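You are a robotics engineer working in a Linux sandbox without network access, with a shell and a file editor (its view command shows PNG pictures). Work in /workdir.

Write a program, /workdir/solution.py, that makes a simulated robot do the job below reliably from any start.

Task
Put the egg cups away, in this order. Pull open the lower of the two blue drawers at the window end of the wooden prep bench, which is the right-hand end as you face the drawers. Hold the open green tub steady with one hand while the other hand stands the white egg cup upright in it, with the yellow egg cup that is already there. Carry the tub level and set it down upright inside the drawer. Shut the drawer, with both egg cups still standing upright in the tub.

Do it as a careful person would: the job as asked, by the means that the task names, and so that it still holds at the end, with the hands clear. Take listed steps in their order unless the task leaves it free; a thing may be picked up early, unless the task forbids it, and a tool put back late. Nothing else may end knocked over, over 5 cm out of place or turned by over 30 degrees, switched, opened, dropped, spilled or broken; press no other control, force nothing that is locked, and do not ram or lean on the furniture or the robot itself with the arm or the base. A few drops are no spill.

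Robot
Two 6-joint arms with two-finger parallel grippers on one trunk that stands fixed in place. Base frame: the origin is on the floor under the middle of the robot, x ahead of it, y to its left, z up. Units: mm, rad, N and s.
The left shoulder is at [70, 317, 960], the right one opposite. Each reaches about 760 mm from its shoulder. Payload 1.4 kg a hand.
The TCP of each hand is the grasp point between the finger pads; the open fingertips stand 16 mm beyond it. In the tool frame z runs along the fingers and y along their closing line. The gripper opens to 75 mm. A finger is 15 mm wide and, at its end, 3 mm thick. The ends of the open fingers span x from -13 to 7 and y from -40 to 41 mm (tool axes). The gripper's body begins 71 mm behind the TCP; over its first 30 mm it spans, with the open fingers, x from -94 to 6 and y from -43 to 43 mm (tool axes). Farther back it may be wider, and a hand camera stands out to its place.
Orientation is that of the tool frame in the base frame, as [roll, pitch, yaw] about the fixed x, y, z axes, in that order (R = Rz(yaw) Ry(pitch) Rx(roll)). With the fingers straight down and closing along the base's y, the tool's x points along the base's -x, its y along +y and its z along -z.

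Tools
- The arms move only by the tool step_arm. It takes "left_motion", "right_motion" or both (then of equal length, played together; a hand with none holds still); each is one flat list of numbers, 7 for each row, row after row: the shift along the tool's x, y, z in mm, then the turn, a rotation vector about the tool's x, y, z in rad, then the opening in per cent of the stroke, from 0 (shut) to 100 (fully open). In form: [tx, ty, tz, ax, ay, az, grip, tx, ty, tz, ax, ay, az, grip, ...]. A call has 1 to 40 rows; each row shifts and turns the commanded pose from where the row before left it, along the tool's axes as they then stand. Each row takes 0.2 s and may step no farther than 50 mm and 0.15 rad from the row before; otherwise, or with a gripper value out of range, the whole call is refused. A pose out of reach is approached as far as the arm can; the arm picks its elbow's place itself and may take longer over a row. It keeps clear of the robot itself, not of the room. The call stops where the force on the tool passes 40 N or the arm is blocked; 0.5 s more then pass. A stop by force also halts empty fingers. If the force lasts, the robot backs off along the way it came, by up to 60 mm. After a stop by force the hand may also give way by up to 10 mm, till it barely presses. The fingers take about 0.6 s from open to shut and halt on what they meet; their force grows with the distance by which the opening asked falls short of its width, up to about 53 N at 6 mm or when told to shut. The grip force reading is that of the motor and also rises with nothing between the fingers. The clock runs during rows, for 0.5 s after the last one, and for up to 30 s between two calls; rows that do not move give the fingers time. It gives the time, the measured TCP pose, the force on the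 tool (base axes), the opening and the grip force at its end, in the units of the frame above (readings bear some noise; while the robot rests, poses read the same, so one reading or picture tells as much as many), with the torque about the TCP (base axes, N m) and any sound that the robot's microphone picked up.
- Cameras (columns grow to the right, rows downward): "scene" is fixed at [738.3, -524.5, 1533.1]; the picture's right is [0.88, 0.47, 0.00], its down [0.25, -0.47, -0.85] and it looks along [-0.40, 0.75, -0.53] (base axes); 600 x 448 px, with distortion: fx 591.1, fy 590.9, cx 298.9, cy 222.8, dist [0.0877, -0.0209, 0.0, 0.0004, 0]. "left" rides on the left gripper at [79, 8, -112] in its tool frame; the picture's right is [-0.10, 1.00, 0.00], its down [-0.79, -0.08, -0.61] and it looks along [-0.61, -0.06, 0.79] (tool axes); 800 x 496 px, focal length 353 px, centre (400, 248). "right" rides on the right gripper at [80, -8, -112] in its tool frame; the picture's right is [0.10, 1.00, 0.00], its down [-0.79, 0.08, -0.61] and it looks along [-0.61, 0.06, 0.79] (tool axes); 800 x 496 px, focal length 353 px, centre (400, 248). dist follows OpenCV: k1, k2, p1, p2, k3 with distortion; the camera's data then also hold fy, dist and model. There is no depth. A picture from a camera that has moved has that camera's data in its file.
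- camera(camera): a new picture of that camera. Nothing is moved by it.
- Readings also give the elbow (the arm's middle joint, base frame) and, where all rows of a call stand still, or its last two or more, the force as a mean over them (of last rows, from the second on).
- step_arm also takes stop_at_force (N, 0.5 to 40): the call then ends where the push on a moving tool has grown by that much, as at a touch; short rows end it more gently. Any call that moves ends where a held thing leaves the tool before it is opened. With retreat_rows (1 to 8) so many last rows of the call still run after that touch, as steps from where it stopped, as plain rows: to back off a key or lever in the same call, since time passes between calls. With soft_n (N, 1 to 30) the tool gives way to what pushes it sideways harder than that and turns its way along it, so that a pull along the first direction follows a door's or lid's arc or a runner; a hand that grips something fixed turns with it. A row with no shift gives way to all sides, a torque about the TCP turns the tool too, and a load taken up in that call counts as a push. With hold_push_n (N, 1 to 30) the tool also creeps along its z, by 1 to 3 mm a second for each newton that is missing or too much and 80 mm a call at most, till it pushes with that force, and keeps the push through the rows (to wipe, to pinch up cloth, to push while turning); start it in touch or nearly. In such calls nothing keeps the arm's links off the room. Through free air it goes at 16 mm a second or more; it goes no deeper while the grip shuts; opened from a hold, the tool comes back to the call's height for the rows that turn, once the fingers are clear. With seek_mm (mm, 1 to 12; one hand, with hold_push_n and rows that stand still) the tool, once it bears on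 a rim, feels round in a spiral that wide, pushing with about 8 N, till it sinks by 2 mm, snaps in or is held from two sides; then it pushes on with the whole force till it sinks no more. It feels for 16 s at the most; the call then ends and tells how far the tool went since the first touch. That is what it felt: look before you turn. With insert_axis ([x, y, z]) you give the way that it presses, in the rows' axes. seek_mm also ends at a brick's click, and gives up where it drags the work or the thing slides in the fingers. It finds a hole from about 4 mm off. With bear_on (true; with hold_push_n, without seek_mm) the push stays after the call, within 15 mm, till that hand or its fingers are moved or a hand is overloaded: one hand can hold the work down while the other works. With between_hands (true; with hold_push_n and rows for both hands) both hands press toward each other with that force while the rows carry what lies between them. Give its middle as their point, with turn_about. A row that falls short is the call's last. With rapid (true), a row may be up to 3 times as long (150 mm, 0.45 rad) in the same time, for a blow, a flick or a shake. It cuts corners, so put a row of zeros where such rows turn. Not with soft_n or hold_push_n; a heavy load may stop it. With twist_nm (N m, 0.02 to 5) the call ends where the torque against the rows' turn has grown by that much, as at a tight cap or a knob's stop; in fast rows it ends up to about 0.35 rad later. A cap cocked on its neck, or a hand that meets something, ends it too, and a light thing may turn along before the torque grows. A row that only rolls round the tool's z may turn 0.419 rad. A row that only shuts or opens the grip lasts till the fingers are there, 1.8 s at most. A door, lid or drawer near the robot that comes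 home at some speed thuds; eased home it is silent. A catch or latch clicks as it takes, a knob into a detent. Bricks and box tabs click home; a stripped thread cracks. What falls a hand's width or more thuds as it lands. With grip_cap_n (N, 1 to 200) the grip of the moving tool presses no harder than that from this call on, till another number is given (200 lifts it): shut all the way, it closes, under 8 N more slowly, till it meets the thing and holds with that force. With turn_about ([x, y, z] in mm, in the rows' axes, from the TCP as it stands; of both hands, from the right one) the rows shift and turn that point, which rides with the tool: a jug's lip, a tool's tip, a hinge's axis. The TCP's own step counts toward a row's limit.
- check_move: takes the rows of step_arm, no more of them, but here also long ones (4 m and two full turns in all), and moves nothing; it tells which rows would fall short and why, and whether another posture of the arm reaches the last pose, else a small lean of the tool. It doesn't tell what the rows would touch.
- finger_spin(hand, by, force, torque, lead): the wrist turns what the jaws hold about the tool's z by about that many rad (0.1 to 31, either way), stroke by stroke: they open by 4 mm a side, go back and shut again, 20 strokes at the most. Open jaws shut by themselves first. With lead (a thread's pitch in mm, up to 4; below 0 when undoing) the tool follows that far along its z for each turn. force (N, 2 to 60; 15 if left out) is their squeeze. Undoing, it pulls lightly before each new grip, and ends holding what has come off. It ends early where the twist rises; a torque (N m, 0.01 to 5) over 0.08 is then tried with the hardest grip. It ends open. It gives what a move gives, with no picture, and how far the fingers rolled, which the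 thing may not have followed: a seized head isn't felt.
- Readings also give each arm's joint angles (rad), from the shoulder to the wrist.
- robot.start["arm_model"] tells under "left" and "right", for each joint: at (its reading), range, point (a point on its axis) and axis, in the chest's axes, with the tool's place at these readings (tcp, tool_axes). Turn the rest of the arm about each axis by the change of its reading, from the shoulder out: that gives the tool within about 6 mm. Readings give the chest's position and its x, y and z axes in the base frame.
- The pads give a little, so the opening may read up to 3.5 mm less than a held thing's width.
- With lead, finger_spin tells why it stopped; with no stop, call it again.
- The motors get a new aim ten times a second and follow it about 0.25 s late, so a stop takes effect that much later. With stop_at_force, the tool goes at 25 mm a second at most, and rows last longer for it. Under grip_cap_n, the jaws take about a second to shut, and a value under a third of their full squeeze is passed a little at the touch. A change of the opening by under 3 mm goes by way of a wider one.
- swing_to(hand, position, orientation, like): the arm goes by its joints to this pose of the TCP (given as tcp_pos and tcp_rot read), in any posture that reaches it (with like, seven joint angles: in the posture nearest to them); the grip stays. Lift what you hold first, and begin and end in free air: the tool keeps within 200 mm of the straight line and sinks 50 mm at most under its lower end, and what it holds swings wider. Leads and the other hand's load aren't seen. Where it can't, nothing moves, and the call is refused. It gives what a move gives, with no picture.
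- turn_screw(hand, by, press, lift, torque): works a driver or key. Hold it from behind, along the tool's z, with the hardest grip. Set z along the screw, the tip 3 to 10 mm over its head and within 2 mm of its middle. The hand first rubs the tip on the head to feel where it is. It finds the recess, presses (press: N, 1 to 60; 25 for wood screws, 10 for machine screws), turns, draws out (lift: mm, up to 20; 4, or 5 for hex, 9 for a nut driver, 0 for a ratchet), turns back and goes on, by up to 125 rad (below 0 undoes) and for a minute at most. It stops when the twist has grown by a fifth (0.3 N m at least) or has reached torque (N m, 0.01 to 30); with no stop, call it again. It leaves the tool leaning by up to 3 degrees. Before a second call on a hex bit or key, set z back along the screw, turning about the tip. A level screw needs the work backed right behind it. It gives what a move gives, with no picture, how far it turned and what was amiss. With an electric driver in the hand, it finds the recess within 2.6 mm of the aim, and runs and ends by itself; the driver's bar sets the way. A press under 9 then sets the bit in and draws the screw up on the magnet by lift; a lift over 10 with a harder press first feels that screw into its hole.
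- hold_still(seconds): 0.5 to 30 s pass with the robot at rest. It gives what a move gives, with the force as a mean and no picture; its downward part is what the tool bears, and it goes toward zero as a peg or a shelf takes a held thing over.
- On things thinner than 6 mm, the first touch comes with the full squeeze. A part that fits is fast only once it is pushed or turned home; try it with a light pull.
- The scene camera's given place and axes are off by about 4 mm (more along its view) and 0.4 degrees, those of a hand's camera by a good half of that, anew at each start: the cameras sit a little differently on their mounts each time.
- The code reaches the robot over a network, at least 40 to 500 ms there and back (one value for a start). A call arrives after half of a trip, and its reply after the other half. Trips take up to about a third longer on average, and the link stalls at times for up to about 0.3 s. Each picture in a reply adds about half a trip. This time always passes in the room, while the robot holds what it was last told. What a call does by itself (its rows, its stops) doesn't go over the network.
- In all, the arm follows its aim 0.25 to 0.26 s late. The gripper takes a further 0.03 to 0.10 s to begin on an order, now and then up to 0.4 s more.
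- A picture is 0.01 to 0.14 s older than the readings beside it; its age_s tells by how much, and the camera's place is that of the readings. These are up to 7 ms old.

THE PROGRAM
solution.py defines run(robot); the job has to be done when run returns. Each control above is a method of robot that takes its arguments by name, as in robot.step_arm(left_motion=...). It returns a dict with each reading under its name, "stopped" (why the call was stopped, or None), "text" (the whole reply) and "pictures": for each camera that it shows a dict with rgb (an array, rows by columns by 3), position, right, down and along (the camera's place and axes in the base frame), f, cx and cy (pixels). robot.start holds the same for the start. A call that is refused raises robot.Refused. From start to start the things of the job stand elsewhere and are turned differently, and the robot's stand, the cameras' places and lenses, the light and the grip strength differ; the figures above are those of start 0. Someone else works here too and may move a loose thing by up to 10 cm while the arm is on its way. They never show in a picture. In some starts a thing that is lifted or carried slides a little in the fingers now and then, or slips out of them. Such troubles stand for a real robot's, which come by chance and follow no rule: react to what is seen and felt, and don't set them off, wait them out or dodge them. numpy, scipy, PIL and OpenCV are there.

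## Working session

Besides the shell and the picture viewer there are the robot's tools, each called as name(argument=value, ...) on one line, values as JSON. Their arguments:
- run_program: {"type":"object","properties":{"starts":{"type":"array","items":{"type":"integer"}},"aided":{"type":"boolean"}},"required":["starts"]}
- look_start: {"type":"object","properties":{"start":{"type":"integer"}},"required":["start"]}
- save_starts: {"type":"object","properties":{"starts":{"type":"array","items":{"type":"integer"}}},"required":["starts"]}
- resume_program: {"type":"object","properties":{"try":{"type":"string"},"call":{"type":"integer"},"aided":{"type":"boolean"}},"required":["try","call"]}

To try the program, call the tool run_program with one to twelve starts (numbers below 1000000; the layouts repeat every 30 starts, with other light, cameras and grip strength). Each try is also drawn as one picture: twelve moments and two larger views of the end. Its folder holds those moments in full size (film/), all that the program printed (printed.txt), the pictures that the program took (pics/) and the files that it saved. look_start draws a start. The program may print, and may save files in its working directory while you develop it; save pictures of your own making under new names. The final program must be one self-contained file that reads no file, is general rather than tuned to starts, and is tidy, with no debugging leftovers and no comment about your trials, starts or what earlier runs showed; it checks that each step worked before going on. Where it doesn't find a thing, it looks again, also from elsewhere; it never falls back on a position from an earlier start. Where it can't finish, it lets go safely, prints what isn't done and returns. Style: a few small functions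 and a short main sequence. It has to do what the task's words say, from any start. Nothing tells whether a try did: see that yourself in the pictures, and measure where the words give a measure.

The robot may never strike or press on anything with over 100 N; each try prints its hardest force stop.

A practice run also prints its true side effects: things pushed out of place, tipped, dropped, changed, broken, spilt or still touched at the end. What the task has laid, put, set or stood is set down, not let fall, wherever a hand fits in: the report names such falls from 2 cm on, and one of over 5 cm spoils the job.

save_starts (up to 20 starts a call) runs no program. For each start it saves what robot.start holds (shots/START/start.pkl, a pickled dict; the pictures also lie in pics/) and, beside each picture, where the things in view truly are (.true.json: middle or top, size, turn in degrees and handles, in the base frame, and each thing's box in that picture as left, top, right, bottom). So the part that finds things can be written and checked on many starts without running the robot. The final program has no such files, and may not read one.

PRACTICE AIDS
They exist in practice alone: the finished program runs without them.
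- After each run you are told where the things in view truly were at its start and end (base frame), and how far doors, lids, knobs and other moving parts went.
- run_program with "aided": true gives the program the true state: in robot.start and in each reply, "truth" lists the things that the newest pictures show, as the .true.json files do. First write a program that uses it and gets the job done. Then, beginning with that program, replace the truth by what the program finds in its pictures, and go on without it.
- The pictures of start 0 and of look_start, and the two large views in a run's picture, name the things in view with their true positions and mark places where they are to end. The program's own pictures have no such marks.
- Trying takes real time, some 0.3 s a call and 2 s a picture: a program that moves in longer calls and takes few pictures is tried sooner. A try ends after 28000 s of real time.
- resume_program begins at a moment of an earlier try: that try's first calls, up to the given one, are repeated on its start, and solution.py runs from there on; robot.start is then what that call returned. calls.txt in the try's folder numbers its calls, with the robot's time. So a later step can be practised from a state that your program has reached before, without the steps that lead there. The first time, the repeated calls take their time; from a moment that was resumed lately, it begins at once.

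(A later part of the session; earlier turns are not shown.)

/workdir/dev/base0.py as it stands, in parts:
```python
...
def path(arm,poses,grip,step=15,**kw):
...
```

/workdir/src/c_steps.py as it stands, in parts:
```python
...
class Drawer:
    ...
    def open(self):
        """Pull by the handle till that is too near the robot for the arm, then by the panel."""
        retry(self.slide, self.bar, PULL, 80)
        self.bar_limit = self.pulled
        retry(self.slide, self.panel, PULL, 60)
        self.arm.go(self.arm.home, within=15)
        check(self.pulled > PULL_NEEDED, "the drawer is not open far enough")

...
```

View /workdir/dev/m.png

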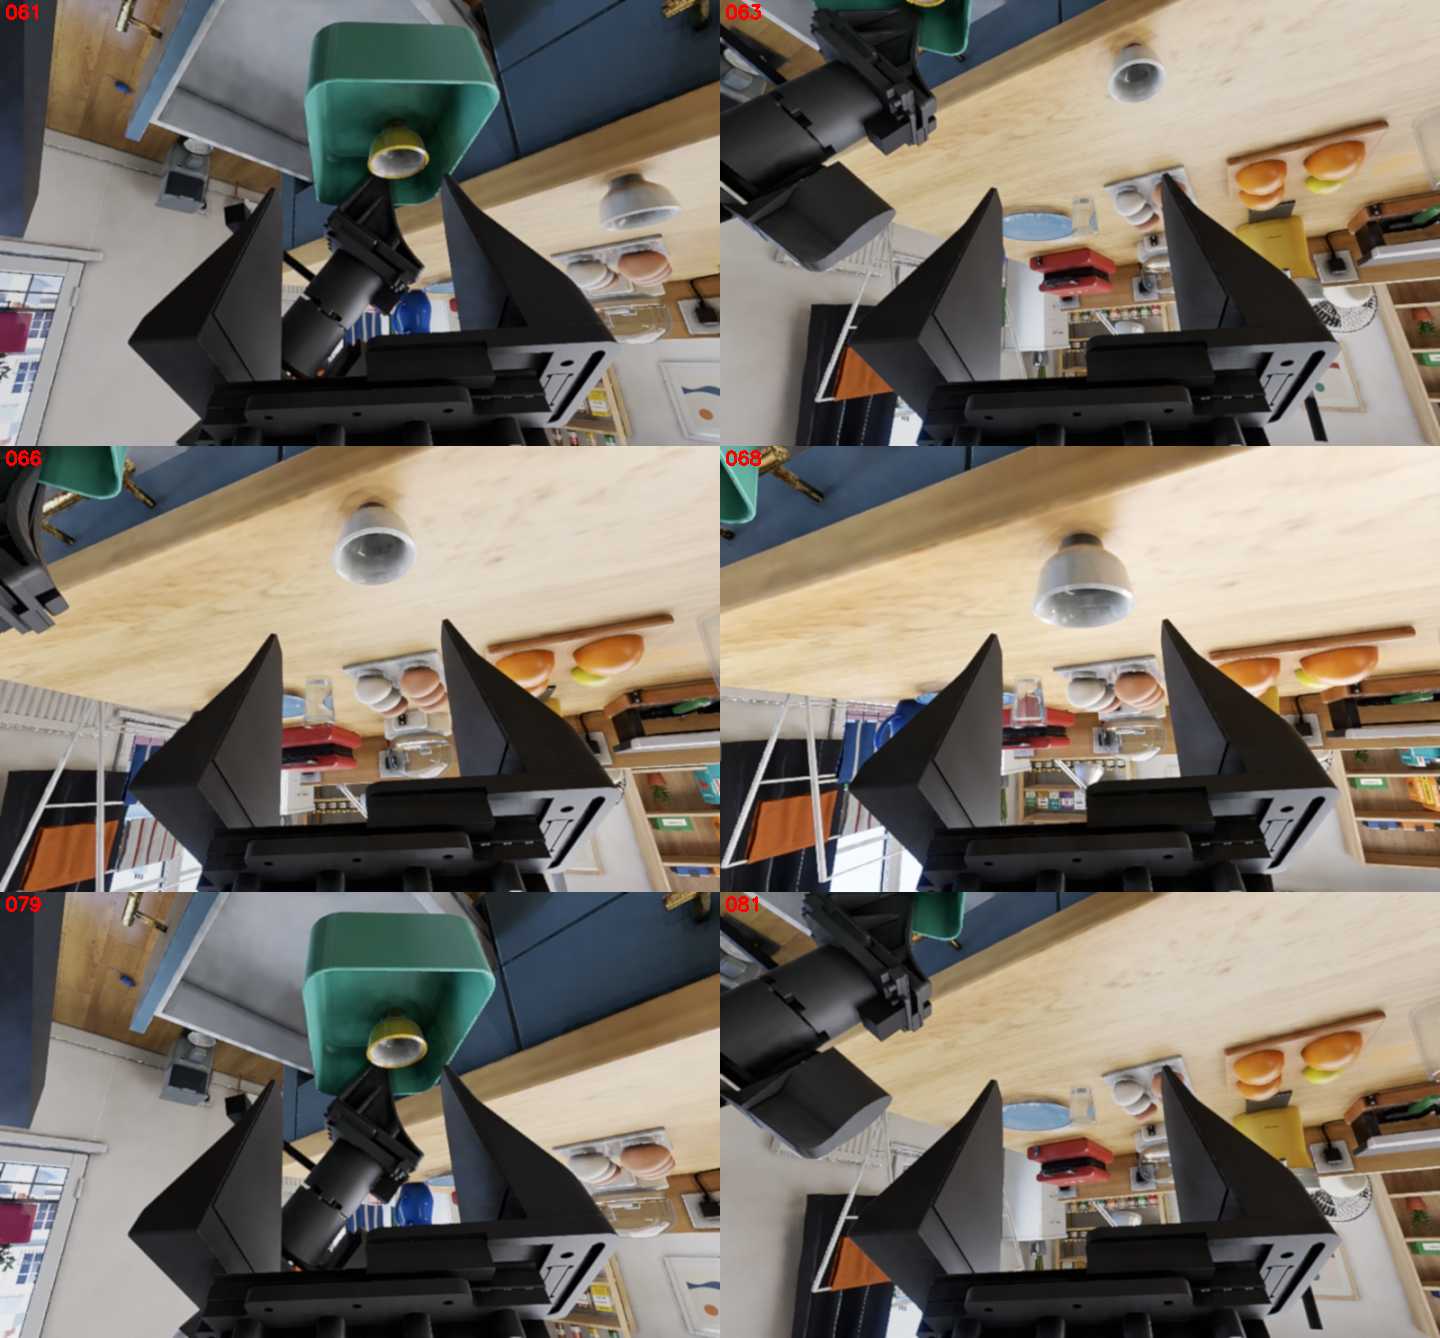

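View /workdir/runs/047_start2011/film/06_113s.png

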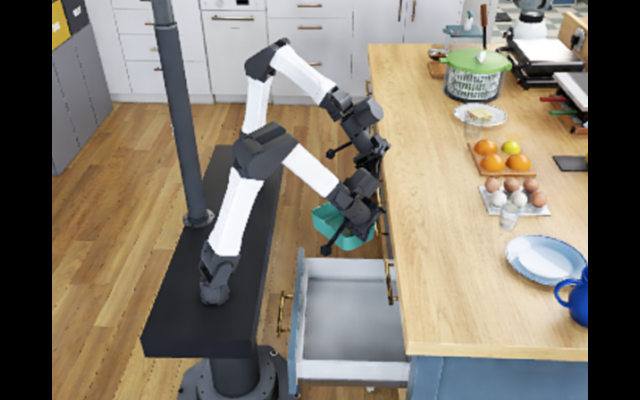

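```bash
cd /workdir; cat dev/mont.py; cat > dev/lastpics.py <<'EOF'
import sys, glob, os
import cv2, numpy as np
dirs = sorted(d for pat in sys.argv[1:] for d in glob.glob('runs/' + pat))
tiles = []
for d in dirs:
    pics = sorted(glob.glob(d + '/pics/*.png'))
    best = None
    # the last picture in which the green tub is large
    for p in reversed(pics):
        if 'scene' in p: continue
        im = cv2.imread(p)
        hsv = cv2.cvtColor(im, cv2.COLOR_BGR2HSV)
        m = ((hsv[..., 0] > 65) & (hsv[..., 0] < 92) & (hsv[..., 1] > 90) & (hsv[..., 2] > 25)).astype(np.uint8)
        n, lab, st, cen = cv2.connectedComponentsWithStats(m)
        if n > 1:
            k = 1 + st[1:, 4].argmax()
            if st[k, 4] > 14000:
                best = p, im, st[k]
                break
    if best is None: continue
    p, im, (x, y, w, h, a) = best
    cx, cy = x + w // 2, y + h // 2
    im = cv2.copyMakeBorder(im, 200, 200, 200, 200, cv2.BORDER_CONSTANT)
    t = im[cy + 200 - 140: cy + 200 + 140, cx + 200 - 160: cx + 200 + 160].copy()
    cv2.putText(t, d.split('start')[-1] + ' ' + os.path.basename(p)[:-4], (4, 16), 0, 0.55, (0, 0, 255), 2)
    tiles.append(t)
while len(tiles) % 4: tiles.append(np.zeros_like(tiles[0]))
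cv2.imwrite('dev/m.png', np.vstack([np.hstack(tiles[i:i + 4]) for i in range(0, len(tiles), 4)]))
EOF
python dev/lastpics.py '047*'
```

```text
import sys, cv2, numpy as np
run=sys.argv[1]; cols=int(sys.argv[2]); sc=float(sys.argv[3])
ims=[]
import glob
for n in sys.argv[4:]:
    f=glob.glob(f'{run}/pics/{n}*.png')[0] if not n.endswith('.png') else n
    im=cv2.imread(f); im=cv2.resize(im,(int(800*sc),int(496*sc)),interpolation=cv2.INTER_AREA)
    cv2.putText(im,n[-20:],(5,18),0,0.6,(0,0,255),2); ims.append(im)
while len(ims)%cols: ims.append(np.zeros_like(ims[0]))
cv2.imwrite('dev/m.png',np.vstack([np.hstack(ims[i:i+cols]) for i in range(0,len(ims),cols)]))
```

run_program(starts=[2022,2024,2025,2026,2027,2028,2029,2030,2031,2032,2033,2034])

```text
start 2022: the program ran to its end; ended at 255 s after 107 calls; force stops 0; side effects: none; picture: runs/048_start2022/film.png
truly, at the start (base frame, mm): fourth lower bench drawer from the left middle [762.0, -51.0, 619.0], slid to 0.0 (shut 0.0, open 405.0); egg cup middle [627.0, 179.0, 898.0], turned -3.0 degrees; laundry pod tub middle [620.0, -30.0, 907.0], turned 90.0 degrees; pod tub top [620.0, -30.0, 884.0], turned 90.0 degrees; egg cup middle [635.0, -55.0, 902.0], turned 90.0 degrees; third upper bench drawer from the left middle [763.0, 383.0, 754.0], slid to 0.0 (shut 0.0, open 405.0)
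truly, at the end (base frame, mm): fourth lower bench drawer from the left middle [762.0, -51.0, 619.0], slid to -0.0 (shut 0.0, open 405.0); egg cup middle [807.0, -23.0, 620.0], turned -81.0 degrees; laundry pod tub middle [809.0, -70.0, 625.0], turned 87.0 degrees
truly, parts that move: fourth lower bench drawer from the left slides from 0 (shut) to 405 (open) mm: 0 at the start, 0 to 343.6 on the way, -0 at the end; third upper bench drawer from the left slides from 0 (shut) to 405 (open) mm: 0 at the start, 0 to 0 on the way, 0 at the end; fourth upper bench drawer from the left slides from 0 (shut) to 405 (open) mm: 0 at the start, 0 to 0 on the way, 0 at the end

start 2024: the program ran to its end; ended at 281 s after 125 calls; force stops 0; side effects: none; picture: runs/048_start2024/film.png
truly, at the start (base frame, mm): fourth lower bench drawer from the left middle [575.0, 503.0, 619.0], slid to 0.0 (shut 0.0, open 405.0); egg cup middle [477.0, 556.0, 898.0], turned -39.0 degrees; laundry pod tub middle [460.0, 417.0, 907.0], turned 135.0 degrees; pod tub top [460.0, 417.0, 884.0], turned 135.0 degrees; third upper bench drawer from the left middle [268.0, 810.0, 754.0], slid to 0.0 (shut 0.0, open 405.0); egg cup middle [488.0, 410.0, 902.0], turned 135.0 degrees; egg middle [451.0, 758.0, 913.0], turned -39.0 degrees; egg middle [500.0, 708.0, 913.0], turned -37.0 degrees; third lower bench drawer from the left middle [268.0, 810.0, 619.0], slid to -0.0 (shut 0.0, open 405.0); orange half middle [378.0, 884.0, 911.0], turned 135.0 degrees; egg middle [490.0, 797.0, 913.0], turned -30.0 degrees; egg tray middle [516.0, 771.0, 888.0], turned 135.0 degrees; water measure middle [569.0, 648.0, 918.0], turned 135.0 degrees; egg middle [539.0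, 748.0, 913.0], turned -41.0 degrees; fourth upper bench drawer from the left middle [575.0, 503.0, 754.0], slid to 0.0 (shut 0.0, open 405.0); orange half middle [309.0, 952.0, 911.0], turned 135.0 degrees
truly, at the end (base frame, mm): fourth lower bench drawer from the left middle [575.0, 503.0, 619.0], slid to -0.0 (shut 0.0, open 405.0)
truly, parts that move: fourth lower bench drawer from the left slides from 0 (shut) to 405 (open) mm: 0 at the start, 0 to 324.5 on the way, -0 at the end; third upper bench drawer from the left slides from 0 (shut) to 405 (open) mm: 0 at the start, 0 to 0 on the way, 0 at the end; third lower bench drawer from the left slides from 0 (shut) to 405 (open) mm: -0 at the start, -0 to -0 on the way, -0 at the end; fourth upper bench drawer from the left slides from 0 (shut) to 405 (open) mm: 0 at the start, 0 to 0 on the way, 0 at the end

start 2025: the program ran to its end; ended at 247 s after 111 calls; force stops 0; side effects: none; picture: runs/048_start2025/film.png
truly, at the start (base frame, mm): fourth lower bench drawer from the left middle [762.0, -101.0, 619.0], slid to 0.0 (shut 0.0, open 405.0); egg cup middle [672.0, 160.0, 898.0], turned -51.0 degrees; laundry pod tub middle [620.0, -80.0, 907.0], turned 90.0 degrees; pod tub top [620.0, -80.0, 884.0], turned 90.0 degrees; egg cup middle [635.0, -105.0, 902.0], turned 90.0 degrees; third upper bench drawer from the left middle [763.0, 333.0, 754.0], slid to 0.0 (shut 0.0, open 405.0); fourth upper bench drawer from the left middle [763.0, -101.0, 754.0], slid to 0.0 (shut 0.0, open 405.0)
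truly, at the end (base frame, mm): fourth lower bench drawer from the left middle [762.0, -101.0, 619.0], slid to 0.0 (shut 0.0, open 405.0); egg cup middle [801.0, -74.0, 620.0], turned -122.0 degrees; laundry pod tub middle [806.0, -118.0, 625.0], turned 88.0 degrees
truly, parts that move: fourth lower bench drawer from the left slides from 0 (shut) to 405 (open) mm: 0 at the start, 0 to 348.9 on the way, 0 at the end; third upper bench drawer from the left slides from 0 (shut) to 405 (open) mm: 0 at the start, 0 to 0 on the way, 0 at the end; fourth upper bench drawer from the left slides from 0 (shut) to 405 (open) mm: 0 at the start, 0 to 0 on the way, 0 at the end

start 2026: the program ran to its end; ended at 251 s after 107 calls; force stops 0; side effects: none; picture: runs/048_start2026/film.png
truly, at the start (base frame, mm): fourth lower bench drawer from the left middle [762.0, -151.0, 619.0], slid to 0.0 (shut 0.0, open 405.0); egg cup middle [646.0, 137.0, 898.0], turned -27.0 degrees; laundry pod tub middle [620.0, -130.0, 907.0], turned 90.0 degrees; pod tub top [620.0, -130.0, 884.0], turned 90.0 degrees; egg cup middle [635.0, -155.0, 902.0], turned 90.0 degrees; third upper bench drawer from the left middle [763.0, 283.0, 754.0], slid to 0.0 (shut 0.0, open 405.0); fourth upper bench drawer from the left middle [763.0, -151.0, 754.0], slid to 0.0 (shut 0.0, open 405.0)
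truly, at the end (base frame, mm): fourth lower bench drawer from the left middle [762.0, -151.0, 619.0], slid to 0.4 (shut 0.0, open 405.0); egg cup middle [812.0, -121.0, 620.0], turned -89.0 degrees; laundry pod tub middle [815.0, -170.0, 625.0], turned 91.0 degrees
truly, parts that move: fourth lower bench drawer from the left slides from 0 (shut) to 405 (open) mm: 0 at the start, 0 to 359.7 on the way, 0.4 at the end; third upper bench drawer from the left slides from 0 (shut) to 405 (open) mm: 0 at the start, 0 to 0 on the way, 0 at the end; fourth upper bench drawer from the left slides from 0 (shut) to 405 (open) mm: 0 at the start, 0 to 0 on the way, 0 at the end

start 2027: the program ran to its end; ended at 343 s after 147 calls; force stops 0; side effects: none; picture: runs/048_start2027/film.png
truly, at the start (base frame, mm): fourth lower bench drawer from the left middle [712.0, -51.0, 619.0], slid to 0.0 (shut 0.0, open 405.0); egg cup middle [531.0, 168.0, 898.0], turned 76.0 degrees; laundry pod tub middle [570.0, -30.0, 907.0], turned 90.0 degrees; pod tub top [570.0, -30.0, 884.0], turned 90.0 degrees; egg cup middle [585.0, -55.0, 902.0], turned 90.0 degrees; third upper bench drawer from the left middle [713.0, 383.0, 754.0], slid to 0.0 (shut 0.0, open 405.0); egg middle [805.0, 217.0, 913.0], turned -84.0 degrees; third lower bench drawer from the left middle [712.0, 383.0, 619.0], slid to -0.0 (shut 0.0, open 405.0); fourth upper bench drawer from the left middle [713.0, -51.0, 754.0], slid to 0.0 (shut 0.0, open 405.0); egg middle [805.0, 147.0, 913.0], turned -82.0 degrees
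truly, at the end (base frame, mm): fourth lower bench drawer from the left middle [712.0, -51.0, 619.0], slid to 0.2 (shut 0.0, open 405.0); egg cup middle [737.0, -21.0, 620.0], turned 1.0 degrees; laundry pod tub middle [743.0, -65.0, 625.0], turned 90.0 degrees
truly, parts that move: fourth lower bench drawer from the left slides from 0 (shut) to 405 (open) mm: 0 at the start, 0 to 308.3 on the way, 0.2 at the end; third upper bench drawer from the left slides from 0 (shut) to 405 (open) mm: 0 at the start, 0 to 0 on the way, 0 at the end; third lower bench drawer from the left slides from 0 (shut) to 405 (open) mm: -0 at the start, -0 to -0 on the way, -0 at the end; fourth upper bench drawer from the left slides from 0 (shut) to 405 (open) mm: 0 at the start, 0 to 0 on the way, 0 at the end

start 2028: the program ran to its end; ended at 289 s after 104 calls; force stops 0; side effects: none; picture: runs/048_start2028/film.png
truly, at the start (base frame, mm): fourth lower bench drawer from the left middle [812.0, -101.0, 619.0], slid to 0.0 (shut 0.0, open 405.0); egg cup middle [710.0, 184.0, 898.0], turned -4.0 degrees; laundry pod tub middle [670.0, -80.0, 907.0], turned 90.0 degrees; egg cup middle [685.0, -105.0, 902.0], turned 90.0 degrees; third upper bench drawer from the left middle [813.0, 333.0, 754.0], slid to 0.0 (shut 0.0, open 405.0)
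truly, at the end (base frame, mm): fourth lower bench drawer from the left middle [811.0, -101.0, 619.0], slid to 0.7 (shut 0.0, open 405.0); egg cup middle [860.0, -84.0, 620.0], turned -77.0 degrees; laundry pod tub middle [862.0, -115.0, 625.0], turned 88.0 degrees
truly, parts that move: fourth lower bench drawer from the left slides from 0 (shut) to 405 (open) mm: 0 at the start, 0 to 356.5 on the way, 0.7 at the end; third upper bench drawer from the left slides from 0 (shut) to 405 (open) mm: 0 at the start, 0 to 0 on the way, 0 at the end; fourth upper bench drawer from the left slides from 0 (shut) to 405 (open) mm: 0 at the start, 0 to 0 on the way, 0 at the end

start 2029: the program ran to its end; ended at 352 s after 136 calls; force stops 0; side effects: none; picture: runs/048_start2029/film.png
truly, at the start (base frame, mm): fourth lower bench drawer from the left middle [762.0, -51.0, 619.0], slid to 0.0 (shut 0.0, open 405.0); egg cup middle [742.0, 108.0, 898.0], turned 15.0 degrees; laundry pod tub middle [620.0, -30.0, 907.0], turned 90.0 degrees; pod tub top [620.0, -30.0, 884.0], turned 90.0 degrees; egg cup middle [635.0, -55.0, 902.0], turned 90.0 degrees; third upper bench drawer from the left middle [763.0, 383.0, 754.0], slid to 0.0 (shut 0.0, open 405.0)
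truly, at the end (base frame, mm): fourth lower bench drawer from the left middle [762.0, -51.0, 619.0], slid to 0.4 (shut 0.0, open 405.0); egg cup middle [816.0, -24.0, 620.0], turned -63.0 degrees; laundry pod tub middle [817.0, -66.0, 625.0], turned 90.0 degrees
truly, parts that move: fourth lower bench drawer from the left slides from 0 (shut) to 405 (open) mm: 0 at the start, 0 to 354.3 on the way, 0.4 at the end; third upper bench drawer from the left slides from 0 (shut) to 405 (open) mm: 0 at the start, 0 to 0 on the way, 0 at the end; fourth upper bench drawer from the left slides from 0 (shut) to 405 (open) mm: 0 at the start, 0 to 0 on the way, 0 at the end
Trying again: the white egg cup is not where it was

start 2030: the program ran to its end; ended at 240 s after 111 calls; force stops 0; side effects: none; picture: runs/048_start2030/film.png
truly, at the start (base frame, mm): fourth lower bench drawer from the left middle [762.0, -151.0, 619.0], slid to 0.0 (shut 0.0, open 405.0); egg cup middle [690.0, 78.0, 898.0], turned -122.0 degrees; laundry pod tub middle [620.0, -130.0, 907.0], turned 90.0 degrees; egg cup middle [635.0, -155.0, 902.0], turned 90.0 degrees; third upper bench drawer from the left middle [763.0, 283.0, 754.0], slid to 0.0 (shut 0.0, open 405.0); fourth upper bench drawer from the left middle [763.0, -151.0, 754.0], slid to 0.0 (shut 0.0, open 405.0)
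truly, at the end (base frame, mm): fourth lower bench drawer from the left middle [762.0, -151.0, 619.0], slid to 0.3 (shut 0.0, open 405.0); egg cup middle [808.0, -135.0, 620.0], turned 179.0 degrees; laundry pod tub middle [812.0, -172.0, 625.0], turned 91.0 degrees
truly, parts that move: fourth lower bench drawer from the left slides from 0 (shut) to 405 (open) mm: 0 at the start, 0 to 336.5 on the way, 0.3 at the end; third upper bench drawer from the left slides from 0 (shut) to 405 (open) mm: 0 at the start, 0 to 0 on the way, 0 at the end; fourth upper bench drawer from the left slides from 0 (shut) to 405 (open) mm: 0 at the start, 0 to 0 on the way, 0 at the end

start 2031: the program ran to its end; ended at 266 s after 121 calls; force stops 0; side effects: none; picture: runs/048_start2031/film.png
truly, at the start (base frame, mm): fourth lower bench drawer from the left middle [762.0, -101.0, 619.0], slid to 0.0 (shut 0.0, open 405.0); egg cup middle [764.0, 63.0, 898.0], turned 165.0 degrees; laundry pod tub middle [620.0, -80.0, 907.0], turned 90.0 degrees; egg cup middle [635.0, -105.0, 902.0], turned 90.0 degrees; third upper bench drawer from the left middle [763.0, 333.0, 754.0], slid to 0.0 (shut 0.0, open 405.0); fourth upper bench drawer from the left middle [763.0, -101.0, 754.0], slid to 0.0 (shut 0.0, open 405.0)
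truly, at the end (base frame, mm): fourth lower bench drawer from the left middle [762.0, -101.0, 619.0], slid to 0.1 (shut 0.0, open 405.0); egg cup middle [816.0, -85.0, 620.0], turned 103.0 degrees; laundry pod tub middle [816.0, -122.0, 625.0], turned 90.0 degrees
truly, parts that move: fourth lower bench drawer from the left slides from 0 (shut) to 405 (open) mm: 0 at the start, 0 to 347.1 on the way, 0.1 at the end; third upper bench drawer from the left slides from 0 (shut) to 405 (open) mm: 0 at the start, 0 to 0 on the way, 0 at the end; fourth upper bench drawer from the left slides from 0 (shut) to 405 (open) mm: 0 at the start, 0 to 0 on the way, 0 at the end

start 2032: the program ran to its end; ended at 269 s after 109 calls; force stops 0; side effects: none; picture: runs/048_start2032/film.png
truly, at the start (base frame, mm): fourth lower bench drawer from the left middle [712.0, -51.0, 619.0], slid to 0.0 (shut 0.0, open 405.0); egg cup middle [678.0, 206.0, 898.0], turned -90.0 degrees; laundry pod tub middle [570.0, -30.0, 907.0], turned 90.0 degrees; pod tub top [570.0, -30.0, 884.0], turned 90.0 degrees; egg cup middle [585.0, -55.0, 902.0], turned 90.0 degrees; third upper bench drawer from the left middle [713.0, 383.0, 754.0], slid to 0.0 (shut 0.0, open 405.0); egg middle [805.0, 217.0, 913.0], turned -84.0 degrees; third lower bench drawer from the left middle [712.0, 383.0, 619.0], slid to -0.0 (shut 0.0, open 405.0); fourth upper bench drawer from the left middle [713.0, -51.0, 754.0], slid to 0.0 (shut 0.0, open 405.0); egg middle [805.0, 147.0, 913.0], turned -82.0 degrees; orange half middle [842.0, 358.0, 911.0], turned 90.0 degrees
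truly, at the end (base frame, mm): fourth lower bench drawer from the left middle [712.0, -51.0, 619.0], slid to 0.4 (shut 0.0, open 405.0); egg cup middle [732.0, -20.0, 620.0], turned -169.0 degrees; laundry pod tub middle [731.0, -66.0, 625.0], turned 88.0 degrees
truly, parts that move: fourth lower bench drawer from the left slides from 0 (shut) to 405 (open) mm: 0 at the start, 0 to 296.4 on the way, 0.4 at the end; third upper bench drawer from the left slides from 0 (shut) to 405 (open) mm: 0 at the start, 0 to 0 on the way, 0 at the end; third lower bench drawer from the left slides from 0 (shut) to 405 (open) mm: -0 at the start, -0 to -0 on the way, -0 at the end; fourth upper bench drawer from the left slides from 0 (shut) to 405 (open) mm: 0 at the start, 0 to 0 on the way, 0 at the end

start 2033: the program ran to its end; ended at 250 s after 108 calls; force stops 0; side effects: none; picture: runs/048_start2033/film.png
truly, at the start (base frame, mm): fourth lower bench drawer from the left middle [762.0, -101.0, 619.0], slid to 0.0 (shut 0.0, open 405.0); egg cup middle [607.0, 181.0, 898.0], turned 85.0 degrees; laundry pod tub middle [620.0, -80.0, 907.0], turned 90.0 degrees; egg cup middle [635.0, -105.0, 902.0], turned 90.0 degrees; third upper bench drawer from the left middle [763.0, 333.0, 754.0], slid to 0.0 (shut 0.0, open 405.0); fourth upper bench drawer from the left middle [763.0, -101.0, 754.0], slid to 0.0 (shut 0.0, open 405.0)
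truly, at the end (base frame, mm): fourth lower bench drawer from the left middle [762.0, -101.0, 619.0], slid to 0.1 (shut 0.0, open 405.0); egg cup middle [812.0, -71.0, 620.0], turned 16.0 degrees; laundry pod tub middle [813.0, -110.0, 625.0], turned 87.0 degrees
truly, parts that move: fourth lower bench drawer from the left slides from 0 (shut) to 405 (open) mm: 0 at the start, 0 to 335.4 on the way, 0.1 at the end; third upper bench drawer from the left slides from 0 (shut) to 405 (open) mm: 0 at the start, 0 to 0 on the way, 0 at the end; fourth upper bench drawer from the left slides from 0 (shut) to 405 (open) mm: 0 at the start, 0 to 0 on the way, 0 at the end

start 2034: the program ran to its end; ended at 247 s after 109 calls; force stops 0; side effects: none; picture: runs/048_start2034/film.png
truly, at the start (base frame, mm): fourth lower bench drawer from the left middle [762.0, -151.0, 619.0], slid to 0.0 (shut 0.0, open 405.0); egg cup middle [612.0, 105.0, 898.0], turned 127.0 degrees; laundry pod tub middle [620.0, -130.0, 907.0], turned 90.0 degrees; pod tub top [620.0, -130.0, 884.0], turned 90.0 degrees; egg cup middle [635.0, -155.0, 902.0], turned 90.0 degrees; third upper bench drawer from the left middle [763.0, 283.0, 754.0], slid to 0.0 (shut 0.0, open 405.0); fourth upper bench drawer from the left middle [763.0, -151.0, 754.0], slid to 0.0 (shut 0.0, open 405.0)
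truly, at the end (base frame, mm): fourth lower bench drawer from the left middle [762.0, -151.0, 619.0], slid to -0.0 (shut 0.0, open 405.0); egg cup middle [797.0, -127.0, 620.0], turned 71.0 degrees; laundry pod tub middle [803.0, -171.0, 625.0], turned 90.0 degrees
truly, parts that move: fourth lower bench drawer from the left slides from 0 (shut) to 405 (open) mm: 0 at the start, 0 to 332.3 on the way, -0 at the end; third upper bench drawer from the left slides from 0 (shut) to 405 (open) mm: 0 at the start, 0 to 0 on the way, 0 at the end; fourth upper bench drawer from the left slides from 0 (shut) to 405 (open) mm: 0 at the start, 0 to 0 on the way, 0 at the end
```

View /workdir/dev/m.png

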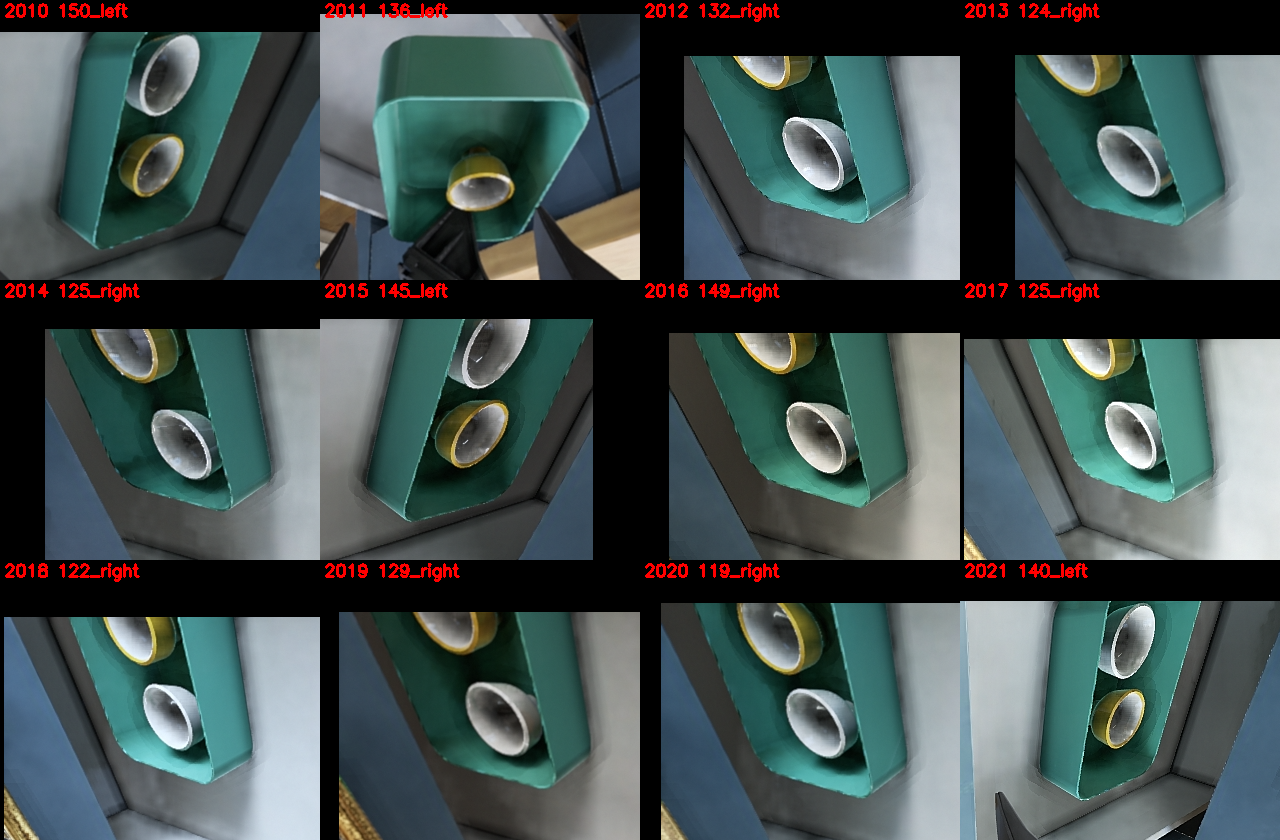

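```bash
cd /workdir; python dev/lastpics.py '048*'; for d in runs/048*; do echo $d; cat $d/printed.txt; cmp $d/solution.py solution.py; done
```

```text
runs/048_start2022
runs/048_start2024
runs/048_start2025
runs/048_start2026
runs/048_start2027
runs/048_start2028
runs/048_start2029
Trying again: the white egg cup is not where it was
runs/048_start2030
runs/048_start2031
runs/048_start2032
runs/048_start2033
runs/048_start2034
```

View /workdir/runs/048_start2024/film.png

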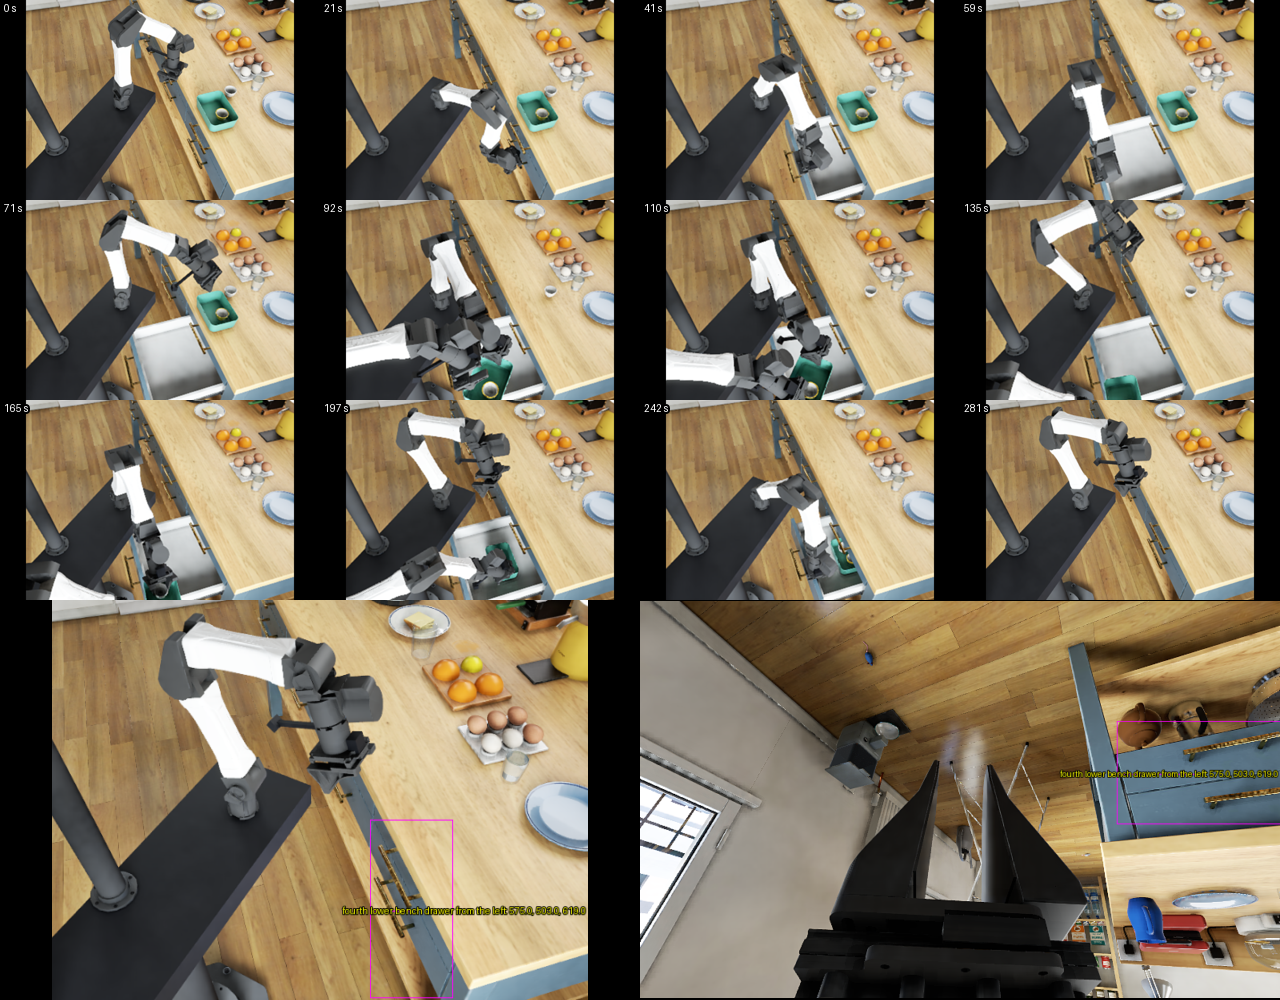

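View /workdir/dev/m.png

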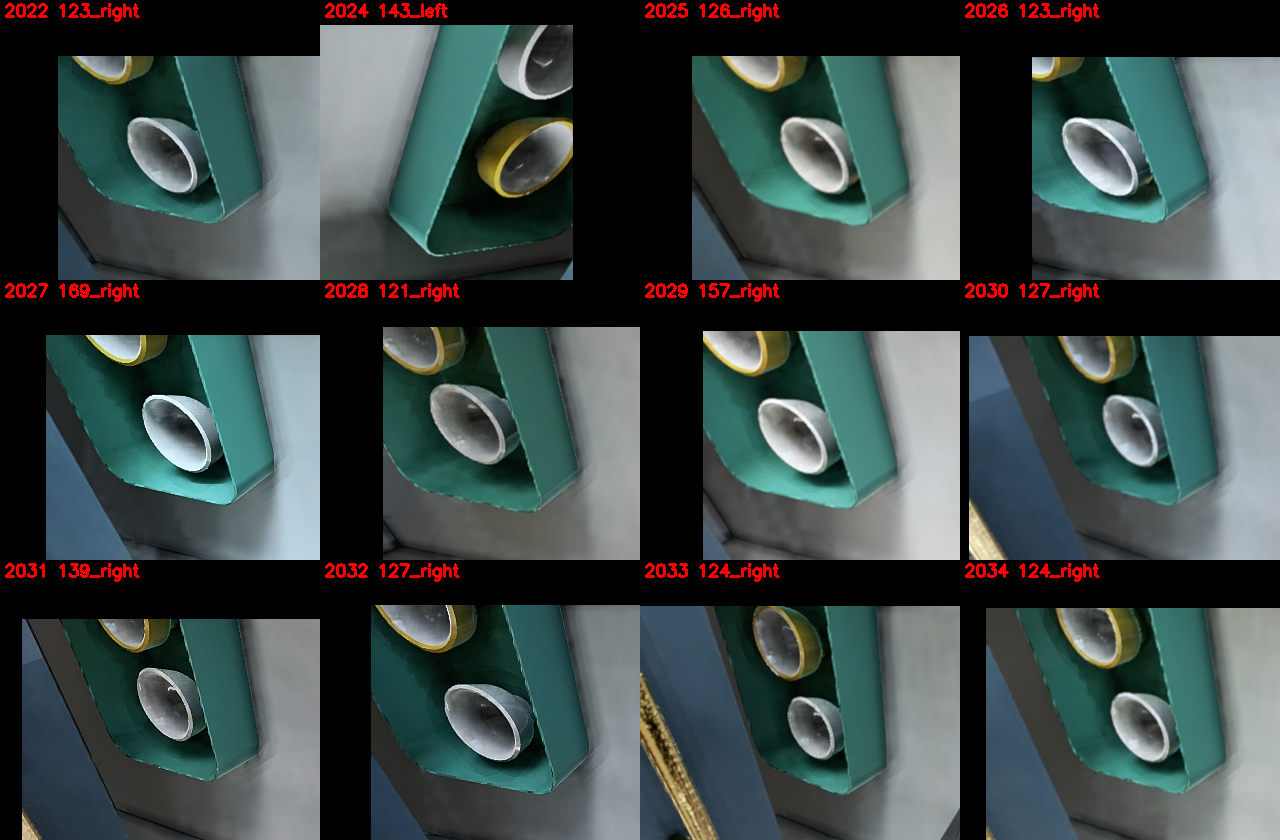

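```bash
cd /workdir; python -m pyflakes solution.py 2>/dev/null; grep -nE "open\(|pickle|truth|import |#" solution.py; awk 'length>120' solution.py | wc -l
```

```text
6:import contextlib
7:import itertools
9:import cv2
10:import numpy as np
11:from numpy.linalg import inv, norm
12:from scipy.spatial import ConvexHull
13:from scipy.spatial.transform import Rotation
15:# The shapes of the bench, its drawers, the tub and an egg cup, each in its own frame.
25:# The shapes of a hand, in the tool's frame, and of the plinth that carries the arms.
55:# ---------------------------------------------------------------- poses
101:# ---------------------------------------------------------------- arms
137:        self.errors = self.bench_errors = np.eye(4), np.eye(4)  # the newest correction, and that by the whole bench
138:        self.load, self.rest = None, None  # a held thing's pose in the hand, and where it can be set down
224:# ---------------------------------------------------------------- seeing
225:# A model gives, for an eye in the thing's frame, points on the thing's edges. Each comes with a second
226:# point further along the edge and with the change of colour from the edge's left to its right.
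457:# ---------------------------------------------------------------- handling
459:PULL, PULL_NEEDED = 395, 275  # how far the drawer is pulled if the arm reaches, and at the least
460:TUB_FLARE, TUB_DROOP, TUB_SLIP = 4.5, 2.5, 16  # its walls' lean, its lean in a hand, the slide that needs a new grip
461:CUP_PINCH = 32  # the height at which a cup is gripped
463:AHEAD = upright([520, 80, 0], 15)  # the middle of the region that is searched for the bench
464:HANDOVER, MEETING = upright([450, 40, 905], 5), upright([450, 0, 815], 40)  # where both hands reach the held tub
526:# ---------------------------------------------------------------- the drawer
628:    def open(self):
650:# ---------------------------------------------------------------- the tub
818:# ---------------------------------------------------------------- the white cup
899:# ---------------------------------------------------------------- the job
907:        drawer.open()
0
```

```bash
cd /workdir; python - <<'EOF'
s = open('dev/lastpics.py').read()
s = s.replace("    best = None\n", "    best = None; skip = 1\n").replace("if st[k, 4] > 14000:\n", "if st[k, 4] > 14000:\n                if skip:\n                    skip -= 1\n                    continue\n").replace("% 4", "% 6").replace("i + 4", "i + 6").replace("len(tiles), 4", "len(tiles), 6")
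open('dev/lastpics2.py', 'w').write(s)
EOF
python dev/lastpics2.py '047*' '048*'; grep -c . runs/048_start2027/calls.txt
```

```text
147
```

View /workdir/runs/048_start2027/film.png

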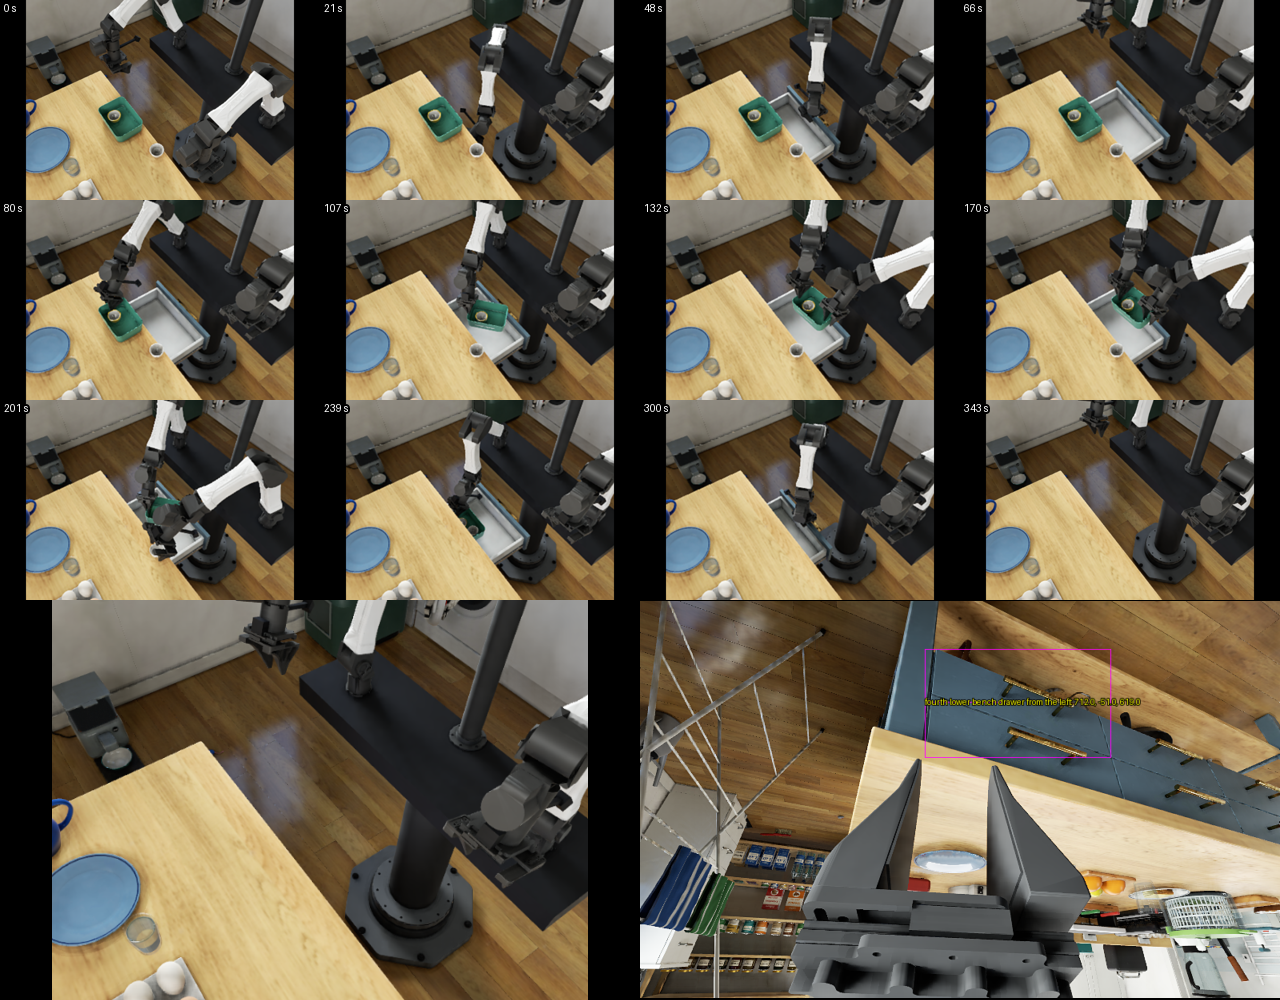

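View /workdir/dev/m.png

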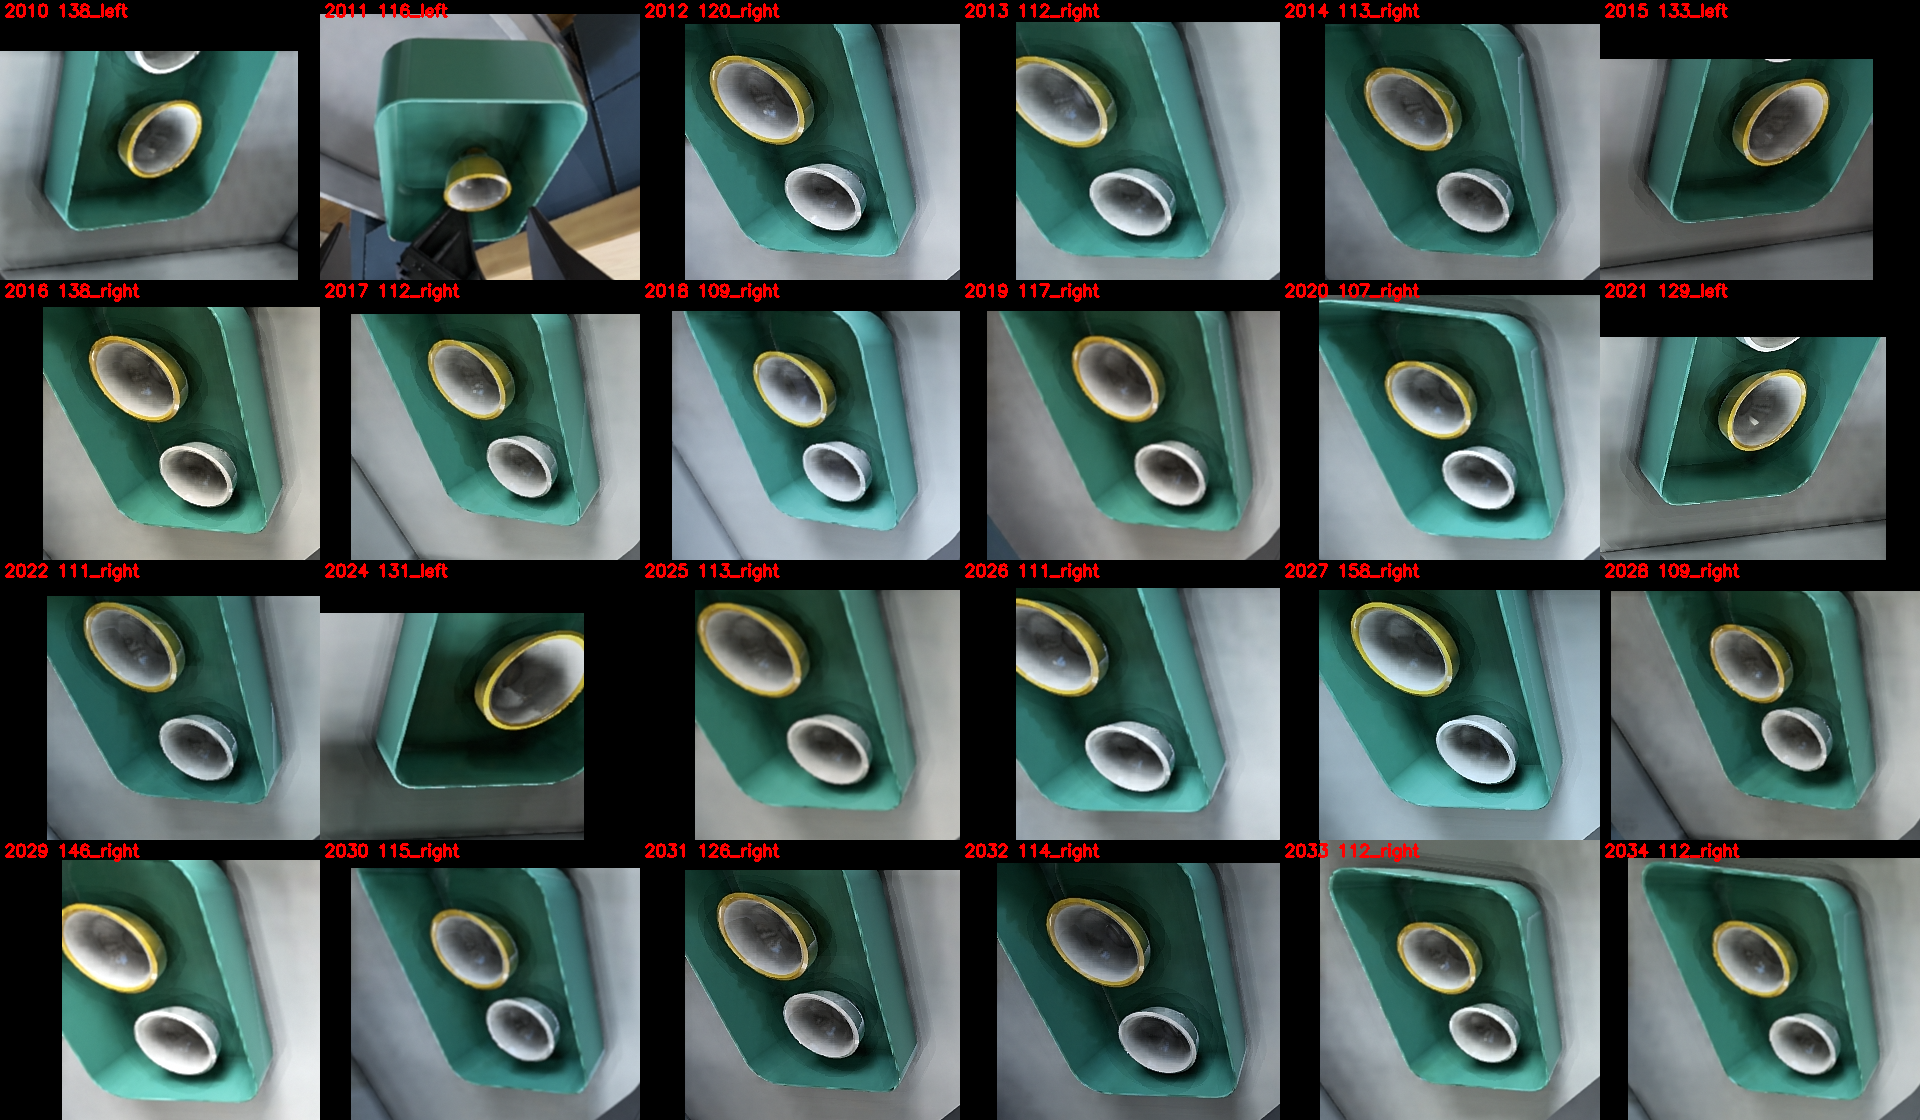

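```bash
cd /workdir; for r in 048_start2024 047_start2015 048_start2022; do ls runs/$r/pics/*.png | tail -9 | xargs -n1 basename | tr '\n' ' '; echo; done; python dev/mont.py runs/048_start2024 2 0.9 $(ls runs/048_start2024/pics/*.png | tail -7 | head -4) $(ls runs/047_start2015/pics/*.png | tail -7 | head -4); sed -n 112,125p runs/048_start2024/calls.txt; sed -n 95,112p runs/048_start2024/calls.txt
```

```text
085_left.png 089_left.png 095_left.png 107_left.png 111_right.png 127_left.png 131_left.png 143_left.png 154_left.png 
086_left.png 088_left.png 095_left.png 106_left.png 110_right.png 129_left.png 133_left.png 145_left.png 157_left.png 
062_left.png 064_left.png 071_left.png 083_left.png 087_right.png 107_right.png 111_right.png 123_right.png 133_right.png 
112 250.0 s step_arm
113 253.2 s step_arm
114 253.3 s camera
115 256.1 s step_arm
116 258.2 s step_arm
117 259.8 s step_arm
118 267.6 s step_arm
119 269.8 s step_arm
120 270.7 s step_arm
121 272.3 s step_arm
122 274.7 s step_arm
123 274.7 s camera
124 278.9 s step_arm
125 281.4 s step_arm
95 203.3 s step_arm
96 205.4 s step_arm
97 211.6 s step_arm
98 214.6 s step_arm
99 217.2 s step_arm
100 217.2 s camera
101 225.6 s step_arm
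102 229.1 s step_arm
103 229.2 s camera
104 232.0 s step_arm
105 234.2 s step_arm
106 235.1 s step_arm
107 236.7 s step_arm
108 241.8 s step_arm
109 243.7 s step_arm
110 245.3 s step_arm
111 247.4 s step_arm
112 250.0 s step_arm
```

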